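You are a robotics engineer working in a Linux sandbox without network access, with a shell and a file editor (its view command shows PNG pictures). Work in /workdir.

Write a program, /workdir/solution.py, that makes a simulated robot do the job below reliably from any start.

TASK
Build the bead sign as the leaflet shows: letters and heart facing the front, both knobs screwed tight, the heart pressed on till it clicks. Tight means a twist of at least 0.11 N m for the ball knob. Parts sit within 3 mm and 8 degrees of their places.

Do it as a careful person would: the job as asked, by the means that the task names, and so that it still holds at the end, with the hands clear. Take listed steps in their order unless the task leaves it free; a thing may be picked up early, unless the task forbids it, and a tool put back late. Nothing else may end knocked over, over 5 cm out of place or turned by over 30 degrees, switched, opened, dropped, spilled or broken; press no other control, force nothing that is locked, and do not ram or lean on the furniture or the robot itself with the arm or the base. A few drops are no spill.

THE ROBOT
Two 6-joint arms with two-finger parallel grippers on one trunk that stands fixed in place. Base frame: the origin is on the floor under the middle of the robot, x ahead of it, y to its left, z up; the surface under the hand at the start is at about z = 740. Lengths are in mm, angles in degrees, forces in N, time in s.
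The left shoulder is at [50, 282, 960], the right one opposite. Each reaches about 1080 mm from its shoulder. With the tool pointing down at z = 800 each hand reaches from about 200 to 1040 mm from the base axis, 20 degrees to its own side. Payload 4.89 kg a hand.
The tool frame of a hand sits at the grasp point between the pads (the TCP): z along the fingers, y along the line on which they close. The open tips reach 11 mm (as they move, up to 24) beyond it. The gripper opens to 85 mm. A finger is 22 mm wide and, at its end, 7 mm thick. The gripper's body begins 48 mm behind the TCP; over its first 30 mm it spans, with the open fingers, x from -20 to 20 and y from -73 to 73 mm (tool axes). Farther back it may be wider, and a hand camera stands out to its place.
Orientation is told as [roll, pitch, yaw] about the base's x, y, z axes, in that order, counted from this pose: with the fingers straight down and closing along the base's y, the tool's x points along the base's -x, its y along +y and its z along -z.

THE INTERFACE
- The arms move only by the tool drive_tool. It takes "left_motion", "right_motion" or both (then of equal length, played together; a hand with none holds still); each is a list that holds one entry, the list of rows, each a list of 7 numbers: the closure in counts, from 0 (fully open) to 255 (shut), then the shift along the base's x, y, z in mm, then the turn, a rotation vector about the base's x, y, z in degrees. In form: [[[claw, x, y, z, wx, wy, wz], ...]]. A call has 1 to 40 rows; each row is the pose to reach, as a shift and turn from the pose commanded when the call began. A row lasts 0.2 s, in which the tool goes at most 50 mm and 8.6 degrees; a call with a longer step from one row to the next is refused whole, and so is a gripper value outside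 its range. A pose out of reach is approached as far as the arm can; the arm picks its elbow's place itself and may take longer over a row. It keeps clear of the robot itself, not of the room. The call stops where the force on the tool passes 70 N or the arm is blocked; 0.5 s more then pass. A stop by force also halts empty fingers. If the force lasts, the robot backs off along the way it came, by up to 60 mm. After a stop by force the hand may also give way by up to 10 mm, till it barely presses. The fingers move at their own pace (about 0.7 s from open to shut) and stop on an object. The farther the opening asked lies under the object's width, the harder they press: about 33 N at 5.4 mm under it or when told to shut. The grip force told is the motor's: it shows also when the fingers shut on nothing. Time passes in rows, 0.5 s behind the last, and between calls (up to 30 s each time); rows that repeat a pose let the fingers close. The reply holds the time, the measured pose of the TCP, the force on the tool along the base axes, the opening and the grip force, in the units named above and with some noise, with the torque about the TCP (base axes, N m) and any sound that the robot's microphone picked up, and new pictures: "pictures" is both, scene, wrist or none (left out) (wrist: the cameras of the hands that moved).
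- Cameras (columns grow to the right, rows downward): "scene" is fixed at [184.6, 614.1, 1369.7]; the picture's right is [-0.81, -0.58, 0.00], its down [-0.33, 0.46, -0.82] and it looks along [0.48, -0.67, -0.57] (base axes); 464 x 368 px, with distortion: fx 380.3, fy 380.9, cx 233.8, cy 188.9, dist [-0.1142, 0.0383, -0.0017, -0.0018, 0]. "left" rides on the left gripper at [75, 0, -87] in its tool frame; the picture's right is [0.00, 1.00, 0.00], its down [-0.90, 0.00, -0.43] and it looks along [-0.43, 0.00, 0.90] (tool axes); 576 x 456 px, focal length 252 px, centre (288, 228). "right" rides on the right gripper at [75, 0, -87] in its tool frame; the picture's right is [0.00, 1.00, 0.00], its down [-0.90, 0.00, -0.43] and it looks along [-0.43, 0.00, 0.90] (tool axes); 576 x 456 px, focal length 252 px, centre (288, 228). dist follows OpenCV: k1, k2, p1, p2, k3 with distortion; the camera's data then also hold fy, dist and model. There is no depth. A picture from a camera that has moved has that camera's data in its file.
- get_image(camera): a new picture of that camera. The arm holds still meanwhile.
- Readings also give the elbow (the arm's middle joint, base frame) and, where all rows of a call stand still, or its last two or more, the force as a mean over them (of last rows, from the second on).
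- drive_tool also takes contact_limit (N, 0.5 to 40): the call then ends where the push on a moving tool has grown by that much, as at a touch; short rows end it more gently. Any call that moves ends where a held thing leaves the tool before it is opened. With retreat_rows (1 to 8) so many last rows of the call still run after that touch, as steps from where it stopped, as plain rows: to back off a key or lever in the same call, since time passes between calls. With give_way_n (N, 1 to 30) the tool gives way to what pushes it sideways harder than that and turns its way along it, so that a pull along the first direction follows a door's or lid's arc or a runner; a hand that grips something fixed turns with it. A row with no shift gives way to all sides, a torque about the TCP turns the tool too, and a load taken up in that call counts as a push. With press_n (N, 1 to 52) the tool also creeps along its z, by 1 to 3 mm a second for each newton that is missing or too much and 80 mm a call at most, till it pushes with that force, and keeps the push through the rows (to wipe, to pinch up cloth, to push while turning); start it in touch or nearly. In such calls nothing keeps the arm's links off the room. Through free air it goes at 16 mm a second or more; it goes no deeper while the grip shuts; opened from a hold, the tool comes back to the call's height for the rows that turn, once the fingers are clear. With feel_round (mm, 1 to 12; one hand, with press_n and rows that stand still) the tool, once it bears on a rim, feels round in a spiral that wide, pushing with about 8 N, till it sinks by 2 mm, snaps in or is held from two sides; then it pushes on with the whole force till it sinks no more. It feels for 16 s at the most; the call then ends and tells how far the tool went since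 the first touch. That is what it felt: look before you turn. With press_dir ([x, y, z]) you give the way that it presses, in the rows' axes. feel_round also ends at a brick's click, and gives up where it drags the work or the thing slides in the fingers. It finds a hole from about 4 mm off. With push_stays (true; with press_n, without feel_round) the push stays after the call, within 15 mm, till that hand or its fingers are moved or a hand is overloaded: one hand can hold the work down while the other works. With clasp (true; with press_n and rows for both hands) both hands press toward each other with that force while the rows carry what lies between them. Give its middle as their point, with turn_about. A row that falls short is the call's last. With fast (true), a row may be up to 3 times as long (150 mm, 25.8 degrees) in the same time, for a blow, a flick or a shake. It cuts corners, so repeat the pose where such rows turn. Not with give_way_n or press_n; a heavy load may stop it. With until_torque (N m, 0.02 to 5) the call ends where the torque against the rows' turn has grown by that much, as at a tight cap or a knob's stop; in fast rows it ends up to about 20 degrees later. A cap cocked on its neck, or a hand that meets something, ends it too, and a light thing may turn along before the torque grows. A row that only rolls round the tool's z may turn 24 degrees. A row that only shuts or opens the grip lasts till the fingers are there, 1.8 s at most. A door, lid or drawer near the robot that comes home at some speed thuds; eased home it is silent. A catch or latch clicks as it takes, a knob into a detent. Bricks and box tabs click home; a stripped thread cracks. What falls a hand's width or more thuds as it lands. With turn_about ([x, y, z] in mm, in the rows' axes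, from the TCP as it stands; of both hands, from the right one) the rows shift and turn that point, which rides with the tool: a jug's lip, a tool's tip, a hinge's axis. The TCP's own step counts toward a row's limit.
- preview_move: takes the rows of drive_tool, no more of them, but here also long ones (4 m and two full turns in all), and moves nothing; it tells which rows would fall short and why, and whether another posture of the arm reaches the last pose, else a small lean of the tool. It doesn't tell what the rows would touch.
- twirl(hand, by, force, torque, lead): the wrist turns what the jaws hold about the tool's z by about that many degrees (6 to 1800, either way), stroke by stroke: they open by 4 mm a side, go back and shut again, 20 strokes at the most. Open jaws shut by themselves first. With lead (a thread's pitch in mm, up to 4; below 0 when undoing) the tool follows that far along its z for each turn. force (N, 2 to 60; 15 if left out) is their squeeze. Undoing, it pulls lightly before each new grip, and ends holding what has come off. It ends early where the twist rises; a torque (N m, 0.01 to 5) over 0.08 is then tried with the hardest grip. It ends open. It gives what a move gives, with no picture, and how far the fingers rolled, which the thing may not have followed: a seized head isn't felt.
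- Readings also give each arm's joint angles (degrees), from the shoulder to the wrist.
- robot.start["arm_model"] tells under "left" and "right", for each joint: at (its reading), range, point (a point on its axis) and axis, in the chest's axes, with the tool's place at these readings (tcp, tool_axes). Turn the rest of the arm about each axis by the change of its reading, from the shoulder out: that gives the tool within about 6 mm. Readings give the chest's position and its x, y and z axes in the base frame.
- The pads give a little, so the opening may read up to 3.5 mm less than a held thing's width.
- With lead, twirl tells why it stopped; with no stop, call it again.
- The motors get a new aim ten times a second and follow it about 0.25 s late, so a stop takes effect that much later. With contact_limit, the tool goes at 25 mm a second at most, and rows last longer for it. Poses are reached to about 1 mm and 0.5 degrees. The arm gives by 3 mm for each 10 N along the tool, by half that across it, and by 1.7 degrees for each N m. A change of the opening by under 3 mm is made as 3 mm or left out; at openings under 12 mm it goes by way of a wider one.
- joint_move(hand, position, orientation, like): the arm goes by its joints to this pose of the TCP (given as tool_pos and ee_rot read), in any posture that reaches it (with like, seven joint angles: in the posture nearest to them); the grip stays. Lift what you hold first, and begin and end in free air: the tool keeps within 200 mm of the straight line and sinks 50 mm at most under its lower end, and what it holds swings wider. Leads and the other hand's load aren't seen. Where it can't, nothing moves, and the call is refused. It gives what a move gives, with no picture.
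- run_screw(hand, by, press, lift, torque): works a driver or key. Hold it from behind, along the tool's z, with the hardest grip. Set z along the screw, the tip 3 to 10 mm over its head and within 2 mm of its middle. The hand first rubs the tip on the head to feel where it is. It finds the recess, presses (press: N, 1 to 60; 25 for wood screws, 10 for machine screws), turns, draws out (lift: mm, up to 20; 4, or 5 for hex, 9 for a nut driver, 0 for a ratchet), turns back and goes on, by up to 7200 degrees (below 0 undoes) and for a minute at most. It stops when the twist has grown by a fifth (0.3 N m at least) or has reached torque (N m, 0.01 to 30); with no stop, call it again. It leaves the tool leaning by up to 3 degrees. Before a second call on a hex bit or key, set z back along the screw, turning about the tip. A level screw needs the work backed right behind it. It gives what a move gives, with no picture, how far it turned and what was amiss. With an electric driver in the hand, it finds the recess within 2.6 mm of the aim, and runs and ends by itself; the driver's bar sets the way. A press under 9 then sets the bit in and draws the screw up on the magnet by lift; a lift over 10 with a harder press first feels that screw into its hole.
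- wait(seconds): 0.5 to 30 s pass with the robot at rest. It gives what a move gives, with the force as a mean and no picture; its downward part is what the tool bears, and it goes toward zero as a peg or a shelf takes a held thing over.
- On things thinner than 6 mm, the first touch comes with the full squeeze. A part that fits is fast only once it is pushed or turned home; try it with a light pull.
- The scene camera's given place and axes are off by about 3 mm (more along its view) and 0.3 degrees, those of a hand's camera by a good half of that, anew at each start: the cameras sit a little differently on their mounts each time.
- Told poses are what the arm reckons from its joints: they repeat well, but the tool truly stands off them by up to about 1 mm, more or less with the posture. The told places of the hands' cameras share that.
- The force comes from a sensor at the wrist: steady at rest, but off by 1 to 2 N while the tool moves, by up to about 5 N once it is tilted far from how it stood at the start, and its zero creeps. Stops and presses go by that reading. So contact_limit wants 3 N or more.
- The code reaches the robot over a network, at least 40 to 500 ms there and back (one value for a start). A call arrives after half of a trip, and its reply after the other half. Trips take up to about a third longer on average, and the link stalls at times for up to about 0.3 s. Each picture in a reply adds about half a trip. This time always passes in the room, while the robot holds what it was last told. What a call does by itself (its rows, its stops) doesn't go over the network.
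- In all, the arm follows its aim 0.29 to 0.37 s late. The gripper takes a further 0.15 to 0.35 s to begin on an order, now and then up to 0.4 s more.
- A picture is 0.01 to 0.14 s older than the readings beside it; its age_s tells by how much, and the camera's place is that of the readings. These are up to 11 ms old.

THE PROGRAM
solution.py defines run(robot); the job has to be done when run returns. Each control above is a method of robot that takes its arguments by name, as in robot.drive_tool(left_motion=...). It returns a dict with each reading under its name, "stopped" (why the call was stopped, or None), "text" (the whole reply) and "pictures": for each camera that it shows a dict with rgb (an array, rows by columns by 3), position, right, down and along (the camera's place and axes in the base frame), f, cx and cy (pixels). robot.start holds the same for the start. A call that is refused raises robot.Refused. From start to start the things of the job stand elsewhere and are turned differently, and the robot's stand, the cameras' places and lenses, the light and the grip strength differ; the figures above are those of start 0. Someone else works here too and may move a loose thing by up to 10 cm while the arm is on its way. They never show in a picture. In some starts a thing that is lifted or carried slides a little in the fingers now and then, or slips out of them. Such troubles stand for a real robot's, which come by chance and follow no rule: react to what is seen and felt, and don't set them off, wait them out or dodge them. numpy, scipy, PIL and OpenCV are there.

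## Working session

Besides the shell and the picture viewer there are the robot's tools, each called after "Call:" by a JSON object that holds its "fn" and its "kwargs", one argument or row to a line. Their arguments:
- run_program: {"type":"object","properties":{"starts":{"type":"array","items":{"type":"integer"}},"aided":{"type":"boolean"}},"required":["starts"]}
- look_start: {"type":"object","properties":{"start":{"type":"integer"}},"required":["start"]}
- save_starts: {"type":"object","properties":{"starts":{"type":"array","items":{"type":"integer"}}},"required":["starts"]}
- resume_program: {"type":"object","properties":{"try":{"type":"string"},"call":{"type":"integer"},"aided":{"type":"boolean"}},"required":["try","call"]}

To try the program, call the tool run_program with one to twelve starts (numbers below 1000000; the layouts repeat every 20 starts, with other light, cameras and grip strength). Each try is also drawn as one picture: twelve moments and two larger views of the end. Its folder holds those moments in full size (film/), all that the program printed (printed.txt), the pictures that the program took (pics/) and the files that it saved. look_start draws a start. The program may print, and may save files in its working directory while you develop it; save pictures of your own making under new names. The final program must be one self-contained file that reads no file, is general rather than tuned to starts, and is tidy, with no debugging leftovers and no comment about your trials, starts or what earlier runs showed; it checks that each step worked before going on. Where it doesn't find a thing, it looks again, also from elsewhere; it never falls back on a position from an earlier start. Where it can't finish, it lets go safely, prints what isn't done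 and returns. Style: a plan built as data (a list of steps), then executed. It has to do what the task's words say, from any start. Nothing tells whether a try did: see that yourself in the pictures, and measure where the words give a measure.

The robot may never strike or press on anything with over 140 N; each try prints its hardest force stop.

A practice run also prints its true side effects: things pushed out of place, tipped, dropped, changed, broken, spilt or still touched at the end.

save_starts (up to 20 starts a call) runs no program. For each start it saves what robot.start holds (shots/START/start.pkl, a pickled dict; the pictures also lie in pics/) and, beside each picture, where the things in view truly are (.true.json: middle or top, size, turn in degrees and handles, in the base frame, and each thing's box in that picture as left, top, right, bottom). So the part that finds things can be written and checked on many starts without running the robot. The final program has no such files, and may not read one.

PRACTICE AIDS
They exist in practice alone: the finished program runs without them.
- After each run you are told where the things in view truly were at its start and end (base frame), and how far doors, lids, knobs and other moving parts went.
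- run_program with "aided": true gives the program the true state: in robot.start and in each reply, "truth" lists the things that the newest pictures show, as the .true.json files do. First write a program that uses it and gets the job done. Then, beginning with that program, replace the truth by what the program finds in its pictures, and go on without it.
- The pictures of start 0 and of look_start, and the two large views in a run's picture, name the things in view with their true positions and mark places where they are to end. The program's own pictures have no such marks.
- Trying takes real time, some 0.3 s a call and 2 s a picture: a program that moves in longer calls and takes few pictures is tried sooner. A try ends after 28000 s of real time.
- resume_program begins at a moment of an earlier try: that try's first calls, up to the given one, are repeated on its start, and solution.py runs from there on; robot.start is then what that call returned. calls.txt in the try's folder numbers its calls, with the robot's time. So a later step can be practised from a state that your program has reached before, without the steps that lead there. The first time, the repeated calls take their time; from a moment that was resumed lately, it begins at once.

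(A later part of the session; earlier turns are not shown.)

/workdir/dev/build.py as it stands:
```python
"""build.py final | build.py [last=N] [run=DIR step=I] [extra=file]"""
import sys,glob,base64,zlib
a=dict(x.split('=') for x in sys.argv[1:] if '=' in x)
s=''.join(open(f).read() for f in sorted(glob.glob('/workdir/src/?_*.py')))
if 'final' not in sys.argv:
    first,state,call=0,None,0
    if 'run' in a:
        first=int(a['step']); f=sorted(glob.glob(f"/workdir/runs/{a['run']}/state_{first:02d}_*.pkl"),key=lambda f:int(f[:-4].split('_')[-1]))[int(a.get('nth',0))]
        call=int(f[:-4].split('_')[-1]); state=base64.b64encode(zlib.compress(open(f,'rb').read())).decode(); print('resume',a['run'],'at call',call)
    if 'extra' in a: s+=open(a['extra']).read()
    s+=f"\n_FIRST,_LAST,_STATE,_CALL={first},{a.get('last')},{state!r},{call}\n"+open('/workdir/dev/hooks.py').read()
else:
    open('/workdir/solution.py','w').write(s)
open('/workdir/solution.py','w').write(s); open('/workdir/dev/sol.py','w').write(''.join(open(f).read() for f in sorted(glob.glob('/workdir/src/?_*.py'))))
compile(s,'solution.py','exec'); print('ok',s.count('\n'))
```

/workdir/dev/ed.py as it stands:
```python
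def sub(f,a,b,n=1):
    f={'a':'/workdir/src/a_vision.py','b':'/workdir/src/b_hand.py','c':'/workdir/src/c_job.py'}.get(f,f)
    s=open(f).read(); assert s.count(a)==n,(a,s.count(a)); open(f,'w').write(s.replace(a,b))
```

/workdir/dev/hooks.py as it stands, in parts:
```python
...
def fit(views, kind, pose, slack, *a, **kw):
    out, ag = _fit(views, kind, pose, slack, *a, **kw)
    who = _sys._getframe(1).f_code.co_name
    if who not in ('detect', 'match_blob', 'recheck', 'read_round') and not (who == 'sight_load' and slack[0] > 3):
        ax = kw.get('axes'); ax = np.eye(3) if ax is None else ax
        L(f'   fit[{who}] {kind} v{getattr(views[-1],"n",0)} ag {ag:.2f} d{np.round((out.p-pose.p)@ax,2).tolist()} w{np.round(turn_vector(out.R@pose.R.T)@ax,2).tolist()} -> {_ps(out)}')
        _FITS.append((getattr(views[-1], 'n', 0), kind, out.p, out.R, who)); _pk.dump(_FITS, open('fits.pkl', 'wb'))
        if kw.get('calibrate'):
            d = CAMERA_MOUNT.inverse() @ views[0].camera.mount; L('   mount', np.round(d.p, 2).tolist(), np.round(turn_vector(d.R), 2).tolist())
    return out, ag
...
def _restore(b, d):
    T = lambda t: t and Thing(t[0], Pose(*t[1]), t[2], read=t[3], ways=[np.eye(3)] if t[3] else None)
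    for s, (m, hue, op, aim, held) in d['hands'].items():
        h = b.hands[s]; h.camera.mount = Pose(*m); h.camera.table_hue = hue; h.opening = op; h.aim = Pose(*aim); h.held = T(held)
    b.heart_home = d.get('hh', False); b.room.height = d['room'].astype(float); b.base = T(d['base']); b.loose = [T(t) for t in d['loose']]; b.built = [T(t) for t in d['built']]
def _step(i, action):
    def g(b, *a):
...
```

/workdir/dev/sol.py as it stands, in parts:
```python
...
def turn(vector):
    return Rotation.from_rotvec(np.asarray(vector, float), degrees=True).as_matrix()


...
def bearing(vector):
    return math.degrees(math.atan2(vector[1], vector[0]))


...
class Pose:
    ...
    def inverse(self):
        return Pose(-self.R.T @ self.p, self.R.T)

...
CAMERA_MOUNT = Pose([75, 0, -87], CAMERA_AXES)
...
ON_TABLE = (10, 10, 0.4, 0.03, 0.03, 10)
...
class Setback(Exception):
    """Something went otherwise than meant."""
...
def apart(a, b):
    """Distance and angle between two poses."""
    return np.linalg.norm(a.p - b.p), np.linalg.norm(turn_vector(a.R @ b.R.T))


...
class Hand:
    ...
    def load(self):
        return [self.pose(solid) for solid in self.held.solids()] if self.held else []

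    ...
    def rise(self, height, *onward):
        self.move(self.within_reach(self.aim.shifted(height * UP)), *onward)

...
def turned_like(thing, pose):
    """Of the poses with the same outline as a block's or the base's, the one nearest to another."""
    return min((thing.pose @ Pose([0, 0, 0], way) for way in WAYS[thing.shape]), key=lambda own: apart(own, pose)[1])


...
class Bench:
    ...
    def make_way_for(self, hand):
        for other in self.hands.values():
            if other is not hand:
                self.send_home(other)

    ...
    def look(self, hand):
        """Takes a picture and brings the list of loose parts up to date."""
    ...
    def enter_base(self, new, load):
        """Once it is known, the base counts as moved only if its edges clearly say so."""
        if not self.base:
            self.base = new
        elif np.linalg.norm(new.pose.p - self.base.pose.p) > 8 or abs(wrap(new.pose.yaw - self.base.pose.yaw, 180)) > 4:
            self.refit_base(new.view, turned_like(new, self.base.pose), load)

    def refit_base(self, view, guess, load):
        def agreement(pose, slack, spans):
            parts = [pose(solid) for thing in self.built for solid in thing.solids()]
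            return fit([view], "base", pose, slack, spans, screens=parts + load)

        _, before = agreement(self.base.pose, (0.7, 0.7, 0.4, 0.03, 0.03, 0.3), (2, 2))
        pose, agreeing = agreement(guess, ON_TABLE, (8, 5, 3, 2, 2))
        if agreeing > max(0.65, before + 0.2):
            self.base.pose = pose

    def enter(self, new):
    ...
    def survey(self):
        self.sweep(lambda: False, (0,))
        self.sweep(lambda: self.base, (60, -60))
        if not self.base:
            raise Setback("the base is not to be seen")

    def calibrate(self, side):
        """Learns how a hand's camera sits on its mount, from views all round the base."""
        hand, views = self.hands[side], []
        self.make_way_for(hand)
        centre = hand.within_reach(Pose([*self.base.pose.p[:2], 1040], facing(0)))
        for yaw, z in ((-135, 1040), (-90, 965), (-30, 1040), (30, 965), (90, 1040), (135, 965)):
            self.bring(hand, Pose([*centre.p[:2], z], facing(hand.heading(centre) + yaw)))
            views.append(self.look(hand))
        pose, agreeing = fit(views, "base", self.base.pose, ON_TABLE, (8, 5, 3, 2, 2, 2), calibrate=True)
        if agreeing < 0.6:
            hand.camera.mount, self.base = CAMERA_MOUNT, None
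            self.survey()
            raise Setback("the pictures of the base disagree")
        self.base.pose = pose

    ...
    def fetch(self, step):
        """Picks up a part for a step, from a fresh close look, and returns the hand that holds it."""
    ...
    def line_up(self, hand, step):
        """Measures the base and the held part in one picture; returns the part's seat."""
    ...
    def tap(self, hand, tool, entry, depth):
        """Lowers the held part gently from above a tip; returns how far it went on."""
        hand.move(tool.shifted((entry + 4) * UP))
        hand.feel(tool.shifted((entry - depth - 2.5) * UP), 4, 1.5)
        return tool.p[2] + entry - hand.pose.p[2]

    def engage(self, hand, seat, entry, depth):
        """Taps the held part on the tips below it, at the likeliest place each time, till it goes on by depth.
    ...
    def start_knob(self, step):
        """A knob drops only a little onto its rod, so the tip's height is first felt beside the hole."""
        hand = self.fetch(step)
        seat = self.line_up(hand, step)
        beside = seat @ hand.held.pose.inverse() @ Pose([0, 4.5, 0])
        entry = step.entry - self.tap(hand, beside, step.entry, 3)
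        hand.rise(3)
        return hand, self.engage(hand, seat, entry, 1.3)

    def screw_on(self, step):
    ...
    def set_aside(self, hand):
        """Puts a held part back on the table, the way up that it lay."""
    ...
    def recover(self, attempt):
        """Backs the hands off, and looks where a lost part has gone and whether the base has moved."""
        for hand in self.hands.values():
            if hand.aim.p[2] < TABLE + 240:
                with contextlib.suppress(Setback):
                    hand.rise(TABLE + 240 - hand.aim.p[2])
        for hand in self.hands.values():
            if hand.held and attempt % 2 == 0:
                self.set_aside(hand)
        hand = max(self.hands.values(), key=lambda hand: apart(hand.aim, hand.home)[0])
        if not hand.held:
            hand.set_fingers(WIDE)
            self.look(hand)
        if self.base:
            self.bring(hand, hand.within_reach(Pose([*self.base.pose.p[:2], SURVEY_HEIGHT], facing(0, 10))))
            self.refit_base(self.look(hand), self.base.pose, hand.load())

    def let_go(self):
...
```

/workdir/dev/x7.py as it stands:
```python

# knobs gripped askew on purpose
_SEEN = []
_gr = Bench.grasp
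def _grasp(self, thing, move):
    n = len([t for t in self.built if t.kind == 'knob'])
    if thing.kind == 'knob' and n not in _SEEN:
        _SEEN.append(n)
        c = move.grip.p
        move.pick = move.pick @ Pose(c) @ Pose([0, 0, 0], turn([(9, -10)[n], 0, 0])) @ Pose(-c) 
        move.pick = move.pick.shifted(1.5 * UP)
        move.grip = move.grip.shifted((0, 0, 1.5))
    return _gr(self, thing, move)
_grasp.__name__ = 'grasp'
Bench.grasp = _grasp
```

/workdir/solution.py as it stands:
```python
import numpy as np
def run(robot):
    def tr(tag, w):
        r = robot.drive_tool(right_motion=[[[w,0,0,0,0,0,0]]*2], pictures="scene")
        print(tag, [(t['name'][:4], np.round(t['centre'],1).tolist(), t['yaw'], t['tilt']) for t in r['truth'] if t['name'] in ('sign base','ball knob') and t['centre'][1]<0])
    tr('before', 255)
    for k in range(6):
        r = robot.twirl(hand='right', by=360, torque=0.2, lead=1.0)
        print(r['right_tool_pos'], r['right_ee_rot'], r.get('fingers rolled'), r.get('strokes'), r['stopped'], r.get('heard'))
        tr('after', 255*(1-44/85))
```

```bash
cd /workdir; awk '/== step 18/{f=1} f' runs/028_start29/log.txt | grep -E "#4(2[6-9]|3[0-9]|4[0-9]|5[0-4]) " | cut -c1-125 | sed "s/{'contact_limit': 4}/TAP/; s/drive r //"; sed -n '/== step 17/,/twirl/p' runs/028_start29/log.txt | tail -9 | cut -c1-125
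```

```text
   #426 t1151 n2  p[ 590.2 -120.3  921. ] r[ 0.  -0.2 93. ] F[-0.1  0.2  1.5] Tz0.010 w29.7 
   #427 t1153 n6 TAP p[ 590.4 -120.5  918. ] r[ 0.1 -0.1 93.2] F[0.4 0.  2. ] Tz0.020 w29.7 stopped 
   #428 t1154 n2  p[ 590.4 -120.4  918.9] r[ 0.1 -0.1 93.2] F[0.5 0.1 0.9] Tz0.020 w29.7 
   #429 t1156 n2  p[ 588.  -121.3  920.8] r[ 0.1 -0.1 93.2] F[0.9 0.4 0.1] Tz0.000 w29.7 
   #430 t1158 n6 TAP p[ 588.9 -120.9  916.1] r[ 0.3  0.  93.2] F[1.3 0.4 0.6] Tz0.020 w29.7 stopped 
   #431 t1160 n2  p[ 588.8 -121.   919.1] r[ 0.1 -0.1 93.2] F[ 0.3 -0.2  1. ] Tz0.020 w29.7 
   #432 t1161 n2  p[ 588.1 -121.9  921.2] r[ 0.1 -0.1 93.2] F[0.2 0.  0.6] Tz0.000 w29.7 
   #433 t1163 n6 TAP p[ 589.5 -121.3  915.5] r[ 0.2  0.  93.2] F[2.6 0.1 0.8] Tz0.030 w29.7 stopped 
   #434 t1164 n2  p[ 588.7 -122.1  920.1] r[ 0.1 -0.1 93.2] F[ 0.  -0.2  1. ] Tz0.010 w29.7 
   #435 t1166 n2  p[ 588.6 -122.1  921.5] r[ 0.1 -0.1 93.2] F[ 0.4 -0.7  0.8] Tz0.020 w29.7 
   #436 t1168 n6 TAP p[ 589.8 -121.4  915.9] r[ 0.1 -0.1 93.1] F[3.  0.7 1.7] Tz0.010 w29.7 stopped 
   #437 t1170 n2  p[ 588.5 -122.5  919. ] r[ 0.1 -0.1 93.2] F[ 0.1 -0.1  0.7] Tz0.000 w29.7 
   #438 t1171 n2  p[ 588.  -121.6  921.1] r[ 0.1 -0.1 93.2] F[ 0.  -0.2  0.3] Tz0.010 w29.7 
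   #439 t1173 n6 TAP p[ 589.5 -121.   915.4] r[-0.5  0.1 93.2] F[2.1 2.6 0.6] Tz0.010 w29.7 stopped 
   #440 t1175 n2  p[ 588.6 -122.   919. ] r[-0.4  0.2 93.2] F[-0.1 -0.3  0.9] Tz0.010 w29.7 
   #441 t1176 n2  p[ 588.6 -120.2  920.7] r[ 0.3  0.2 93.2] F[-0.6 -0.6  0.6] Tz0.000 w29.7 
   #442 t1178 n6 TAP p[ 589.9 -120.5  915.6] r[ 0.1  0.2 93.2] F[1.8 0.6 1.9] Tz0.010 w29.7 stopped 
   #443 t1180 n2  p[ 588.7 -120.4  918.3] r[ 0.1  0.2 93.2] F[ 0.1 -0.7  1. ] Tz0.010 w29.7 
   #444 t1181 n2  p[ 588.7 -120.4  920.4] r[ 0.1  0.2 93.2] F[-0.1 -0.2  1.2] Tz0.000 w29.7 
   #445 t1184 n6 TAP p[ 589.7 -119.9  916.2] r[ 0.   0.1 93.2] F[2.  0.8 0.8] Tz0.020 w29.7 stopped 
   #446 t1185 n2  p[ 589.1 -120.4  919.1] r[ 0.1  0.2 93.2] F[0.3 0.6 0.8] Tz0.000 w29.7 
   #447 t1186 n2  p[ 589.2 -120.8  921. ] r[ 0.1  0.2 93.2] F[-0.2  0.2  0. ] Tz0.010 w29.7 
   #448 t1189 n6 TAP p[ 590.4 -120.3  915.4] r[-0.3 -0.1 93.2] F[1.8 1.1 0.6] Tz0.000 w29.7 stopped 
   #449 t1190 n2  p[ 588.7 -120.5  918.2] r[-0.1  0.  93.2] F[0.3 0.6 0.8] Tz0.010 w29.7 
   #450 t1192 n2  p[ 588.7 -120.7  920.3] r[-0.1  0.  93.2] F[-0.2 -0.1  0.6] Tz-0.010 w29.7 
   #451 t1194 n6 TAP p[ 590.  -120.   915.5] r[-0.1  0.  93.2] F[0.3 1.2 2. ] Tz0.020 w29.7 stopped 
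   #452 t1195 n2  p[ 589.2 -120.7  918.6] r[-0.1  0.  93.2] F[0.1 0.6 0.5] Tz0.020 w29.7 
   #453 t1197 n2  p[ 589.3 -120.9  920.2] r[-0.1  0.  93.2] F[ 0.2 -0.2  0.5] Tz0.010 w29.7 
   #454 t1199 n6 TAP p[ 590.3 -120.5  914.9] r[-0.1  0.  93.2] F[2.7 0.7 1.9] Tz0.040 w29.7 stopped 
  line_up [578.3  75.6 891.9] r[  0.    0.  -86.7] held [-0.8 -0.1 16.5] r[179.9   0.    0. ]
   #390 t909 drive r n2  p[573.7  74.7 920.4] r[ 0.1 -0.1 93.6] F[ 0.1 -0.2  0.9] Tz0.020 w29.7 
   #391 t911 drive r n7 {'contact_limit': 4} p[573.9  74.6 918. ] r[ 0.1 -0.1 93.6] F[ 0.2 -0.3  3.2] Tz0.020 w29.7 stopped i
   TAP knob [573.9  75.5] sunk -1.6
   #392 t913 drive r n2  p[573.8  74.7 921. ] r[ 0.1 -0.1 93.6] F[0.  0.  1.7] Tz0.000 w29.7 
   #393 t914 drive r n2  p[578.   74.6 921.9] r[-0.1  0.2 93.2] F[-0.4  0.6  0.9] Tz0.000 w29.7 
   #394 t916 drive r n6 {'contact_limit': 4} p[578.3  75.3 915.1] r[-0.2  0.1 93.2] F[0.3 0.6 2.5] Tz0.020 w29.7 
   TAP knob [578.4  76.1] sunk 2.9
   #395 t984 twirl r n0 {'hand': 'right', 'by': 1440, 'torque': 0.2, 'lead': 1.0} p[577.8  75.4 913.5] r[  -0.6   -0.1 -116.5
```

```bash
cd /workdir; python3 - <<'E'
import sys; sys.path.insert(0,'dev')
from ed import sub
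sub('c','''        """A knob drops only a little onto its rod, so the tip's height is first felt beside the hole."""
        hand = self.fetch(step)
        seat = self.line_up(hand, step)
        beside = seat @ hand.held.pose.inverse() @ Pose([0, 4.5, 0])
        entry = step.entry - self.tap(hand, beside, step.entry, 3)
        hand.rise(3)
        return hand, self.engage(hand, seat, entry, 1.3)
''','''        """A knob drops only a little onto its rod, and no picture shows whether it has rolled in the fingers.
        So its underside is first felt on both sides of the hole.
        """
        hand = self.fetch(step)
        seat, knob, sunk = self.line_up(hand, step), hand.held, []
        for aside in (6, -6):
            sunk.append(self.tap(hand, seat @ knob.pose.inverse() @ Pose([0, aside, 0]), step.entry, 3))
            hand.rise(6)
        roll = bearing((12, sunk[0] - sunk[1]))
        if abs(roll) > 5:
            knob.pose = Pose(knob.pose.p, turn([np.clip(roll, -12, 12), 0, 0]) @ knob.pose.R)
        return hand, self.engage(hand, seat, step.entry - np.mean(sunk), 1.3)
''')
sub('c','''        """Once it is known, the base counts as moved only if its edges clearly say so."""
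        if not self.base:''','''        if not self.base:''')
sub('c','self.refit_base(new.view, turned_like(new, self.base.pose), load)','self.refit_base(new.view, [turned_like(new, self.base.pose)], load)')
sub('c','''    def refit_base(self, view, guess, load):
''','''    def refit_base(self, view, guesses, load):
        """Once it is known, the base counts as moved only if its edges clearly say so."""
''')
sub('c','''        pose, agreeing = agreement(guess, ON_TABLE, (8, 5, 3, 2, 2))
        if agreeing > max(0.65, before + 0.2):
            self.base.pose = pose
''','''        bar = max(0.65, before + 0.2)
        for guess in guesses:
            if bar < 1:
                pose, agreeing = agreement(guess, ON_TABLE, (8, 5, 3, 2, 2))
                if agreeing > bar:
                    self.base.pose, bar = pose, agreeing
''')
sub('c','''            self.refit_base(self.look(hand), self.base.pose, hand.load())
''','''            nudges = itertools.product((0, -12, 12), (0, -15, 15, -30, 30), (0, -6, 6, -12, 12))
            guesses = [self.base.pose @ Pose([x, y, 0], turn([0, 0, yaw])) for x, y, yaw in nudges]
            self.refit_base(self.look(hand), guesses, hand.load())
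''')
sub('c','''        hand, views = self.hands[side], []
        self.make_way_for(hand)
''','''        if not self.base:
            self.survey()
        hand, views = self.hands[side], []
        self.make_way_for(hand)
''')
sub('c','''            hand.camera.mount, self.base = CAMERA_MOUNT, None
            self.survey()
''','''            hand.camera.mount, self.base = CAMERA_MOUNT, None
''')
sub('/workdir/dev/hooks.py',"h.held = T(held)\n","h.held = T(held)\n        if apart(h.aim, h.pose)[0] > 4: h.aim, h.opening = h.pose, round(h.width)\n")
sub('/workdir/dev/hooks.py',"'recheck', 'read_round')","'recheck', 'read_round', 'identify', '<listcomp>') and not (who == 'agreement' and slack[0] > 3 and ag < .6)")
E
python3 dev/build.py run=025_start29 step=17 last=19 extra=dev/x7.py
```

```text
resume 025_start29 at call 369
ok 1834
```

Call:
{"fn": "resume_program", "kwargs": {
  "try": "runs/025_start29",
  "call": 369,
  "aided": true
}}

```text
start 29: the program ran to its end; ended at 1726 s after 284 calls; force stops 0; side effects: none; picture: runs/031_start29/film.png
truly, at the start (base frame, mm): sign base middle [584.0, -22.0, 814.0], turned -86.0 degrees; red sign bead middle [381.0, -138.0, 751.0], turned -79.0 degrees; beige sign bead middle [583.0, -400.0, 751.0], turned -91.0 degrees; beige sign bead middle [737.0, -122.0, 751.0], turned -104.0 degrees; red sign bead middle [528.0, -318.0, 751.0], turned -118.0 degrees; pink sign bead middle [491.0, -414.0, 751.0], turned 11.0 degrees; white sign bead middle [555.0, -224.0, 751.0], turned -26.0 degrees; white sign bead middle [653.0, -313.0, 751.0], turned -10.0 degrees; pink sign bead middle [435.0, -334.0, 751.0], turned -124.0 degrees; red letter block middle [484.0, 242.0, 761.0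], turned 159.0 degrees; white letter block middle [705.0, 69.0, 761.0], turned -172.0 degrees; pink letter block middle [411.0, 370.0, 761.0], turned 144.0 degrees; grey letter block middle [681.0, -6.0, 761.0], turned 16.0 degrees; top rail middle [463.0, -85.0, 754.0], turned 94.0 degrees; ball knob middle [749.0, -250.0, 754.0], turned -64.0 degrees; ball knob middle [702.0, -358.0, 754.0], turned -79.0 degrees
truly, at the end (base frame, mm): sign base middle [581.0, -23.0, 814.0], turned -85.0 degrees; red sign bead middle [572.0, 76.0, 789.0], turned 3.0 degrees; beige sign bead middle [584.0, -55.0, 789.0], turned 13.0 degrees; beige sign bead middle [578.0, 10.0, 789.0], turned -83.0 degrees; white sign bead middle [578.0, 10.0, 854.0], turned 9.0 degrees; white sign bead middle [584.0, -55.0, 854.0], turned 85.0 degrees; pink sign bead middle [572.0, 76.0, 854.0], turned -28.0 degrees; red letter block middle [572.0, 76.0, 821.0], turned -84.0 degrees; white letter block middle [578.0, 10.0, 821.0], turned -85.0 degrees; pink letter block middle [584.0, -56.0, 821.0], turned -84.0 degrees; grey letter block middle [590.0, -121.0, 821.0], turned -85.0 degrees; top rail middle [581.0, -23.0, 879.0], turned 95.0 degrees; ball knob middle [572.0, 76.0, 893.0], turned 9.0 degrees; ball knob middle [222.0, 47.0, 61.0], turned 10.0 degrees; heart topper middle [717.0, 286.0, 750.0], turned -142.0 degrees; red silk rose middle [411.0, 535.0, 760.0], turned 145.0 degrees
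Setback: the knob did not come tight: the grip shut on nothing
Setback: no knob is to be seen
Setback: no knob is to be seen
Setback: no knob is to be seen
Setback: no knob is to be seen
Not done: screw on knob
calls 653 clock 1726.0 cpu 32 taps 7
```

```bash
cd /workdir; sed -n '1,/grip shut on nothing/p' runs/031_start29/log.txt | grep -E "!!|line_up|TAP|twirl|fit\[(s|is|ag)|TRUE|==|limit': 4" | sed -E "s/\{'hand[^}]*\}//; s/\{'contact_limit': 4\}//; s/stopped in row.*//" | cut -c1-200
```

```text
== step 17 screw_on (Seat(kind='knob', x=-99.0, z=139.0, tip=147.0, yaw=0.0),) call 369 t0
   TRUE held knob d[-0.6, -0.1, -0.3] tilt 9 yaw 30.0 w29.7
   fit[sight_load] knob v4 ag 0.89 d[-0.79, -0.08, -0.1] w[-0.07, 0.03, -0.0] -> [579.   76.2 924.8] r[  0.1  -0.1 -86.6]
   fit[sight_base] base v4 ag 0.99 d[0.09, -0.37, -0.1] w[-0.0, 0.01, -0.1] -> [584.1 -23.2 739.9] r[ -0.    0.  -86.7]
  line_up [578.4  75.6 891.9] r[  0.    0.  -86.7] held [-0.8 -0.1 16.6] r[179.9   0.   -0. ]
   #391 t911 drive r n7  p[572.2  74.8 918.5] r[-0.2  0.  93.5] F[0.6 0.4 2.9] Tz0.010 w29.7 
   TAP knob [572.3  75.6] sunk -2.0
   #394 t916 drive r n7  p[584.1  75.3 916.4] r[-0.1  0.  93.5] F[-0.3 -0.3  1.2] Tz0.020 w29.7 
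   TAP knob [584.2  76.1] sunk 0.1
   #397 t922 drive r n6  p[576.  75. 914.] r[-9.7 -0.3 93.3] F[1.4 0.7 2. ] Tz0.000 w29.7 
   TAP knob [578.8  76. ] sunk 3.2
   #398 t991 twirl r n0  p[575.9  74.6 907.8] r[   9.1    4.5 -116.4] F[-0.4  0.   1.3] Tz0.000 w44.0 fingers rolled: 1110.0 | strokes: 7
   #400 t1058 twirl r n0  p[577.3  75.3 906.6] r[   0.6    0.7 -116.9] F[-0.4 -0.3  1.4] Tz0.010 w44.0 fingers rolled: 900.0 | strokes: 6
   #402 t1086 twirl r n0  p[576.6  76.  907.2] r[ -0.1  -0.5 -51.5] F[-0.1  0.5  1.2] Tz0.010 w44.0 fingers rolled: 127.0 | strokes: 3 | stopped: the twist at the wrist rose to the torque asked for
   fit[is_on] knob v5 ag 1.00 d[-0.77, -0.78, 0.26] w[-0.01, 0.0, -0.38] -> [577.6  74.8 892.3] r[ -0.   -0.  -87.1]
== step 18 screw_on (Seat(kind='knob', x=99.0, z=139.0, tip=147.0, yaw=0.0),) call 406 t1092
   TRUE held knob d[-0.3, 0.8, -0.4] tilt 10 yaw 59.0 w29.3
   fit[sight_load] knob v7 ag 0.80 d[-0.25, 0.1, -0.09] w[0.06, 0.04, -0.0] -> [ 589.7 -122.   924.7] r[  0.2   0.1 -87. ]
   fit[sight_base] base v7 ag 0.97 d[0.05, 0.55, -0.07] w[0.0, -0.02, 0.4] -> [584.6 -23.2 739.9] r[  0.   -0.  -86.3]
  line_up [ 591. -122.  892.] r[  0.    0.  -86.3] held [-0.2  0.1 16.6] r[-179.9    0.    -0. ]
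   #419 t1124 drive r n7  p[ 584.7 -122.7  916.3] r[ 0.3  0.2 93.6] F[0.  0.5 1.8] Tz0.010 w29.3 
   TAP knob [ 584.5 -122.5] sunk 0.3
   #422 t1128 drive r n7  p[ 597.4 -121.6  918.5] r[ 0.1 -0.1 93.6] F[0.1 0.1 2.3] Tz0.020 w29.3 
   TAP knob [ 597.3 -121.3] sunk -1.9
   #425 t1134 drive r n6  p[ 594.2 -122.   915.9] r[10.3  0.  93.6] F[0.4 0.5 0.4] Tz0.030 w29.7 
   TAP knob [ 591.1 -121.9] sunk 1.2
   #428 t1139 drive r n6  p[ 594.  -121.8  915.1] r[10.4  0.  93.6] F[ 1.  -0.3  1. ] Tz0.020 w29.3 
   TAP knob [ 590.9 -121.7] sunk 2.0
   #429 t1162 twirl r n0  p[ 594.6 -120.6  914.1] r[ 6.8  8.1 44.2] F[ 0.7 -0.7  1.4] Tz0.010 w0.0 heard: thud, thud | fingers rolled: 230.0 | strokes: 2 | stopped: the grip shut on nothing
```

```bash
cd /workdir; python3 - <<'E'
import sys; sys.path.insert(0,'dev')
from ed import sub
sub('c','''            knob.pose = Pose(knob.pose.p, turn([np.clip(roll, -12, 12), 0, 0]) @ knob.pose.R)
''','''            knob.pose = Pose(knob.pose.p, turn([np.clip(roll, -10, 10), 0, 0]) @ knob.pose.R)
            hand.rise(30)
            self.set_aside(hand)
            raise Setback("the knob had rolled in the fingers")
''')
E
python3 dev/build.py run=025_start29 step=17 extra=dev/x7.py
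```

```text
resume 025_start29 at call 369
ok 1837
```

Call:
{"fn": "resume_program", "kwargs": {
  "try": "runs/025_start29",
  "call": 369,
  "aided": true
}}

```text
start 29: the program ran to its end; ended at 1633 s after 203 calls; force stops 0; side effects: none; picture: runs/032_start29/film.png
truly, at the start (base frame, mm): sign base middle [584.0, -22.0, 814.0], turned -86.0 degrees; red sign bead middle [381.0, -138.0, 751.0], turned -79.0 degrees; beige sign bead middle [583.0, -400.0, 751.0], turned -91.0 degrees; beige sign bead middle [737.0, -122.0, 751.0], turned -104.0 degrees; red sign bead middle [528.0, -318.0, 751.0], turned -118.0 degrees; pink sign bead middle [491.0, -414.0, 751.0], turned 11.0 degrees; white sign bead middle [555.0, -224.0, 751.0], turned -26.0 degrees; white sign bead middle [653.0, -313.0, 751.0], turned -10.0 degrees; pink sign bead middle [435.0, -334.0, 751.0], turned -124.0 degrees; red letter block middle [484.0, 242.0, 761.0], turned 159.0 degrees; white letter block middle [705.0, 69.0, 761.0], turned -172.0 degrees; pink letter block middle [411.0, 370.0, 761.0], turned 144.0 degrees; grey letter block middle [681.0, -6.0, 761.0], turned 16.0 degrees; top rail middle [463.0, -85.0, 754.0], turned 94.0 degrees; ball knob middle [749.0, -250.0, 754.0], turned -64.0 degrees; ball knob middle [702.0, -358.0, 754.0], turned -79.0 degrees
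truly, at the end (base frame, mm): sign base middle [584.0, -23.0, 814.0], turned -86.0 degrees; red sign bead middle [578.0, 75.0, 789.0], turned 1.0 degrees; beige sign bead middle [586.0, -56.0, 789.0], turned 11.0 degrees; beige sign bead middle [582.0, 9.0, 789.0], turned -85.0 degrees; red sign bead middle [590.0, -123.0, 789.0], turned -31.0 degrees; pink sign bead middle [590.0, -123.0, 854.0], turned 120.0 degrees; white sign bead middle [582.0, 10.0, 854.0], turned 8.0 degrees; white sign bead middle [586.0, -57.0, 854.0], turned 83.0 degrees; pink sign bead middle [578.0, 75.0, 854.0], turned -30.0 degrees; red letter block middle [577.0, 75.0, 821.0], turned -87.0 degrees; white letter block middle [582.0, 10.0, 821.0], turned -87.0 degrees; pink letter block middle [586.0, -57.0, 821.0], turned -86.0 degrees; grey letter block middle [590.0, -122.0, 821.0], turned -86.0 degrees; top rail middle [583.0, -24.0, 879.0], turned 93.0 degrees; ball knob middle [577.0, 75.0, 893.0], turned 158.0 degrees; ball knob middle [590.0, -122.0, 893.0], turned -80.0 degrees
Setback: the knob had rolled in the fingers
Setback: the knob had rolled in the fingers
The sign is built.
calls 572 clock 1632.6 cpu 15 taps 11
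```

```bash
cd /workdir; grep -E "!!|TAP|twirl|fit\[(is)|TRUE|==|choose heart|heard" runs/032_start29/log.txt | sed -E "s/\{'hand[^}]*\}//; s/\{'contact_limit': 4\}//; s/stopped in row.*//" | cut -c1-170; ls runs/032_start29/film | tail -3; python3 - <<'E'
import cv2
im=cv2.imread('/workdir/runs/032_start29/film.png'); cv2.imwrite('/workdir/v/a.png',im[400:,:])
E
```

```text
== step 17 screw_on (Seat(kind='knob', x=-99.0, z=139.0, tip=147.0, yaw=0.0),) call 369 t0
   TRUE held knob d[0.5, -0.1, 0.4] tilt 9 yaw 30.0 w29.7
   TAP knob [572.   75.5] sunk -2.0
   TAP knob [584.2  75.9] sunk 0.2
!! SETBACK the knob had rolled in the fingers
== step 17 screw_on (Seat(kind='knob', x=-99.0, z=139.0, tip=147.0, yaw=0.0),) call 408 t946
   fit[is_on] knob v7 ag 0.09 d[-0.62, 0.03, -12.26] w[0.0, -0.0, -0.04] -> [577.6  75.7 879.7] r[  0.   -0.  -86.7]
   fit[is_on] knob v8 ag 0.16 d[0.75, -0.0, -14.21] w[-0.0, 0.0, -0.49] -> [579.   75.6 877.8] r[ -0.   -0.  -87.2]
   TRUE held knob d[0.3, 0.6, -0.4] tilt 0 yaw 39.0 w29.7
   TAP knob [572.3  74.8] sunk -0.2
   TAP knob [584.2  75.9] sunk -0.2
   TAP knob [578.8  75.4] sunk 1.6
   #448 t1106 twirl r n0  p[577.7  75.1 911.7] r[   0.6    0.5 -116.5] F[ 0.6 -0.4  1.9] Tz0.020 w44.0 fingers rolled: 1110.0 | strokes: 7
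   #450 t1172 twirl r n0  p[578.   75.8 910.8] r[   0.7    0.3 -116.2] F[ 0.1 -0.1  0.5] Tz0.010 w44.4 fingers rolled: 900.0 | strokes: 6
   #452 t1221 twirl r n0  p[577.6  75.4 910.2] r[ 0.4  0.2 38.6] F[ 0.6 -0.4  1.4] Tz0.020 w44.4 fingers rolled: 380.0 | strokes: 5 | stopped: the twist at the wrist rose
   fit[is_on] knob v13 ag 0.97 d[0.59, 0.92, -0.64] w[0.06, 0.0, -0.74] -> [578.9  76.5 891.4] r[  0.    0.1 -87.5]
== step 18 screw_on (Seat(kind='knob', x=99.0, z=139.0, tip=147.0, yaw=0.0),) call 456 t1228
   TRUE held knob d[0.7, 0.5, -0.5] tilt 10 yaw -16.0 w29.7
   TAP knob [ 584.9 -121.8] sunk 0.6
   TAP knob [ 597.  -121.8] sunk -1.7
!! SETBACK the knob had rolled in the fingers
== step 18 screw_on (Seat(kind='knob', x=99.0, z=139.0, tip=147.0, yaw=0.0),) call 486 t1291
   fit[is_on] knob v18 ag 0.00 d[0.0, 0.0, 0.0] w[0.0, 0.0, 0.0] -> [ 590.9 -121.9  892. ] r[  0.    0.  -86.5]
   fit[is_on] knob v19 ag 0.00 d[0.0, 0.0, 0.0] w[0.0, 0.0, 0.0] -> [ 590.9 -121.9  892. ] r[  0.    0.  -86.5]
   TRUE held knob d[0.2, -0.1, 0.1] tilt 0 yaw -55.0 w29.7
   TAP knob [ 584.3 -122.3] sunk -0.2
   TAP knob [ 596.7 -121.3] sunk -0.3
   TAP knob [ 590.5 -121.8] sunk 2.6
   #520 t1423 twirl r n0  p[ 589.7 -122.6  911. ] r[   0.8   -0.1 -136.6] F[ 1.2 -0.7  1.7] Tz0.020 w44.0 fingers rolled: 1130.0 | strokes: 7
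   #522 t1490 twirl r n0  p[ 589.4 -123.1  909.9] r[   0.3   -0.3 -136.4] F[ 0.2 -1.6  0.8] Tz0.010 w44.0 fingers rolled: 900.0 | strokes: 6
   #524 t1517 twirl r n0  p[ 589.6 -122.9  909.5] r[ -0.1   0.1 -49.3] F[ 0.6 -1.   0.2] Tz0.010 w44.0 fingers rolled: 127.0 | strokes: 3 | stopped: the twist at the wris
   fit[is_on] knob v24 ag 1.00 d[-0.67, -1.47, 0.53] w[-0.01, -0.01, -1.56] -> [ 590.3 -123.4  892.5] r[  0.   -0.  -88.1]
== step 19 set_on (Seat(kind='heart', x=0, z=139.0, tip=153.0, yaw=90),) call 528 t1523
  choose heart [711.  298.4 748. ] r[180.   81.5 -53.1] cost 10.3 left pick [711.  298.4 763.2] r[  0.    0.  -53.1] direct False
  choose heart [707.6 295.7 748.3] r[-180.    81.5  -52.4] cost 9.7 left pick [707.6 295.7 763.2] r[  0.    0.  -52.4] direct False
  choose heart [414. -12. 748.] r[-180.    81.5  -90. ] cost 6.3 right pick [414.   -7.4 765.9] r[ 0. 30. 90.] direct True
  choose heart [415.2 -10.7 748.5] r[-180.    81.5  -90.1] cost 5.5 right pick [415.2  -6.4 765.9] r[ 0.  30.  89.9] direct True
   TRUE held heart d[0.6, 1.0, 0.7] tilt 1 yaw 93.0 w51.7
   TAP heart [582.2 -24.4] sunk 10.7
   fit[is_on] heart v28 ag 0.93 d[-1.91, -1.3, 1.98] w[0.02, 0.05, 1.34] -> [583.  -24.4 923. ] r[0.  0.1 4.8]
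== step 20 press_home (Seat(kind='heart', x=0, z=139.0, tip=153.0, yaw=90),) call 564 t1613
   #570 t1627 drive r n5 {'press_n': 15} p[585.3 -23.2 958.8] r[-0.1 -0.1  3.6] F[-1.9 -2.3 15.5] Tz0.030 w16.7 heard: snap
== step 21 clear_hands () call 571 t1629
09_1517s.png
10_1599s.png
11_1633s.png
```

View /workdir/v/a.png

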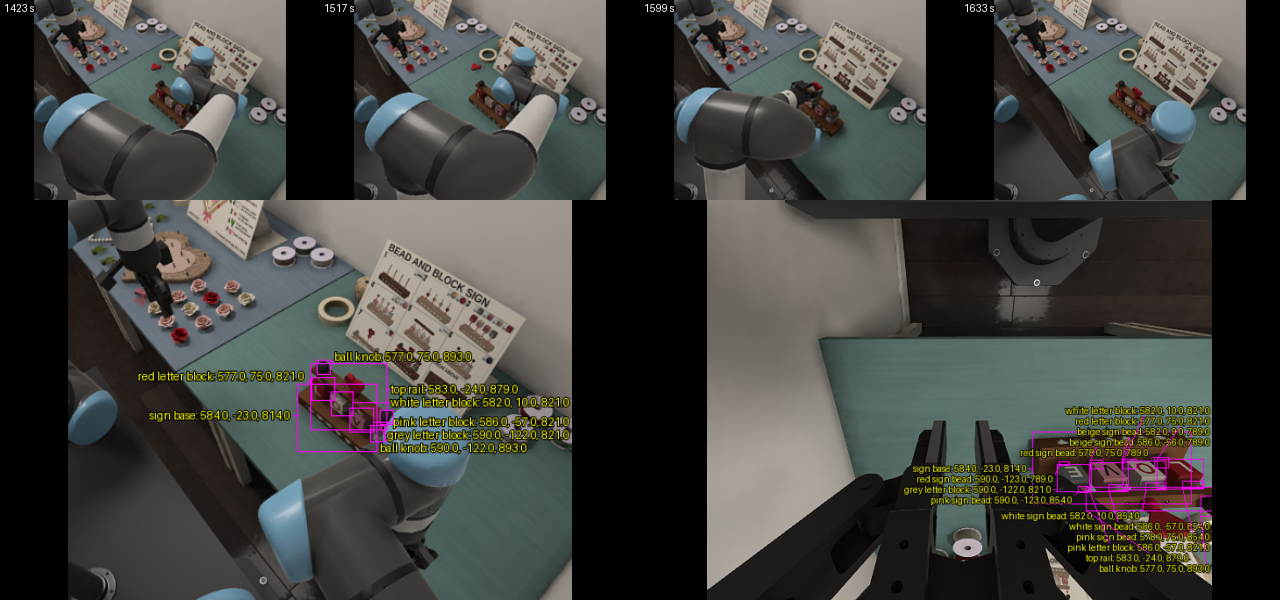

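```bash
cd /workdir; wc -l src/*.py; ls runs | tail -30
```

```text
  699 src/a_vision.py
  289 src/b_hand.py
  724 src/c_job.py
 1712 total
020_start1
020_start2
020_start3
020_start6
020_start7
020_start9
021_start2
022_start10
022_start9
023_start12
023_start14
023_start15
024_start14
024_start16
024_start18
025_start21
025_start22
025_start28
025_start29
025_start31
025_start33
025_start37
025_start39
026_start28
027_start29
028_start29
029_start29
030_start29
031_start29
032_start29
```

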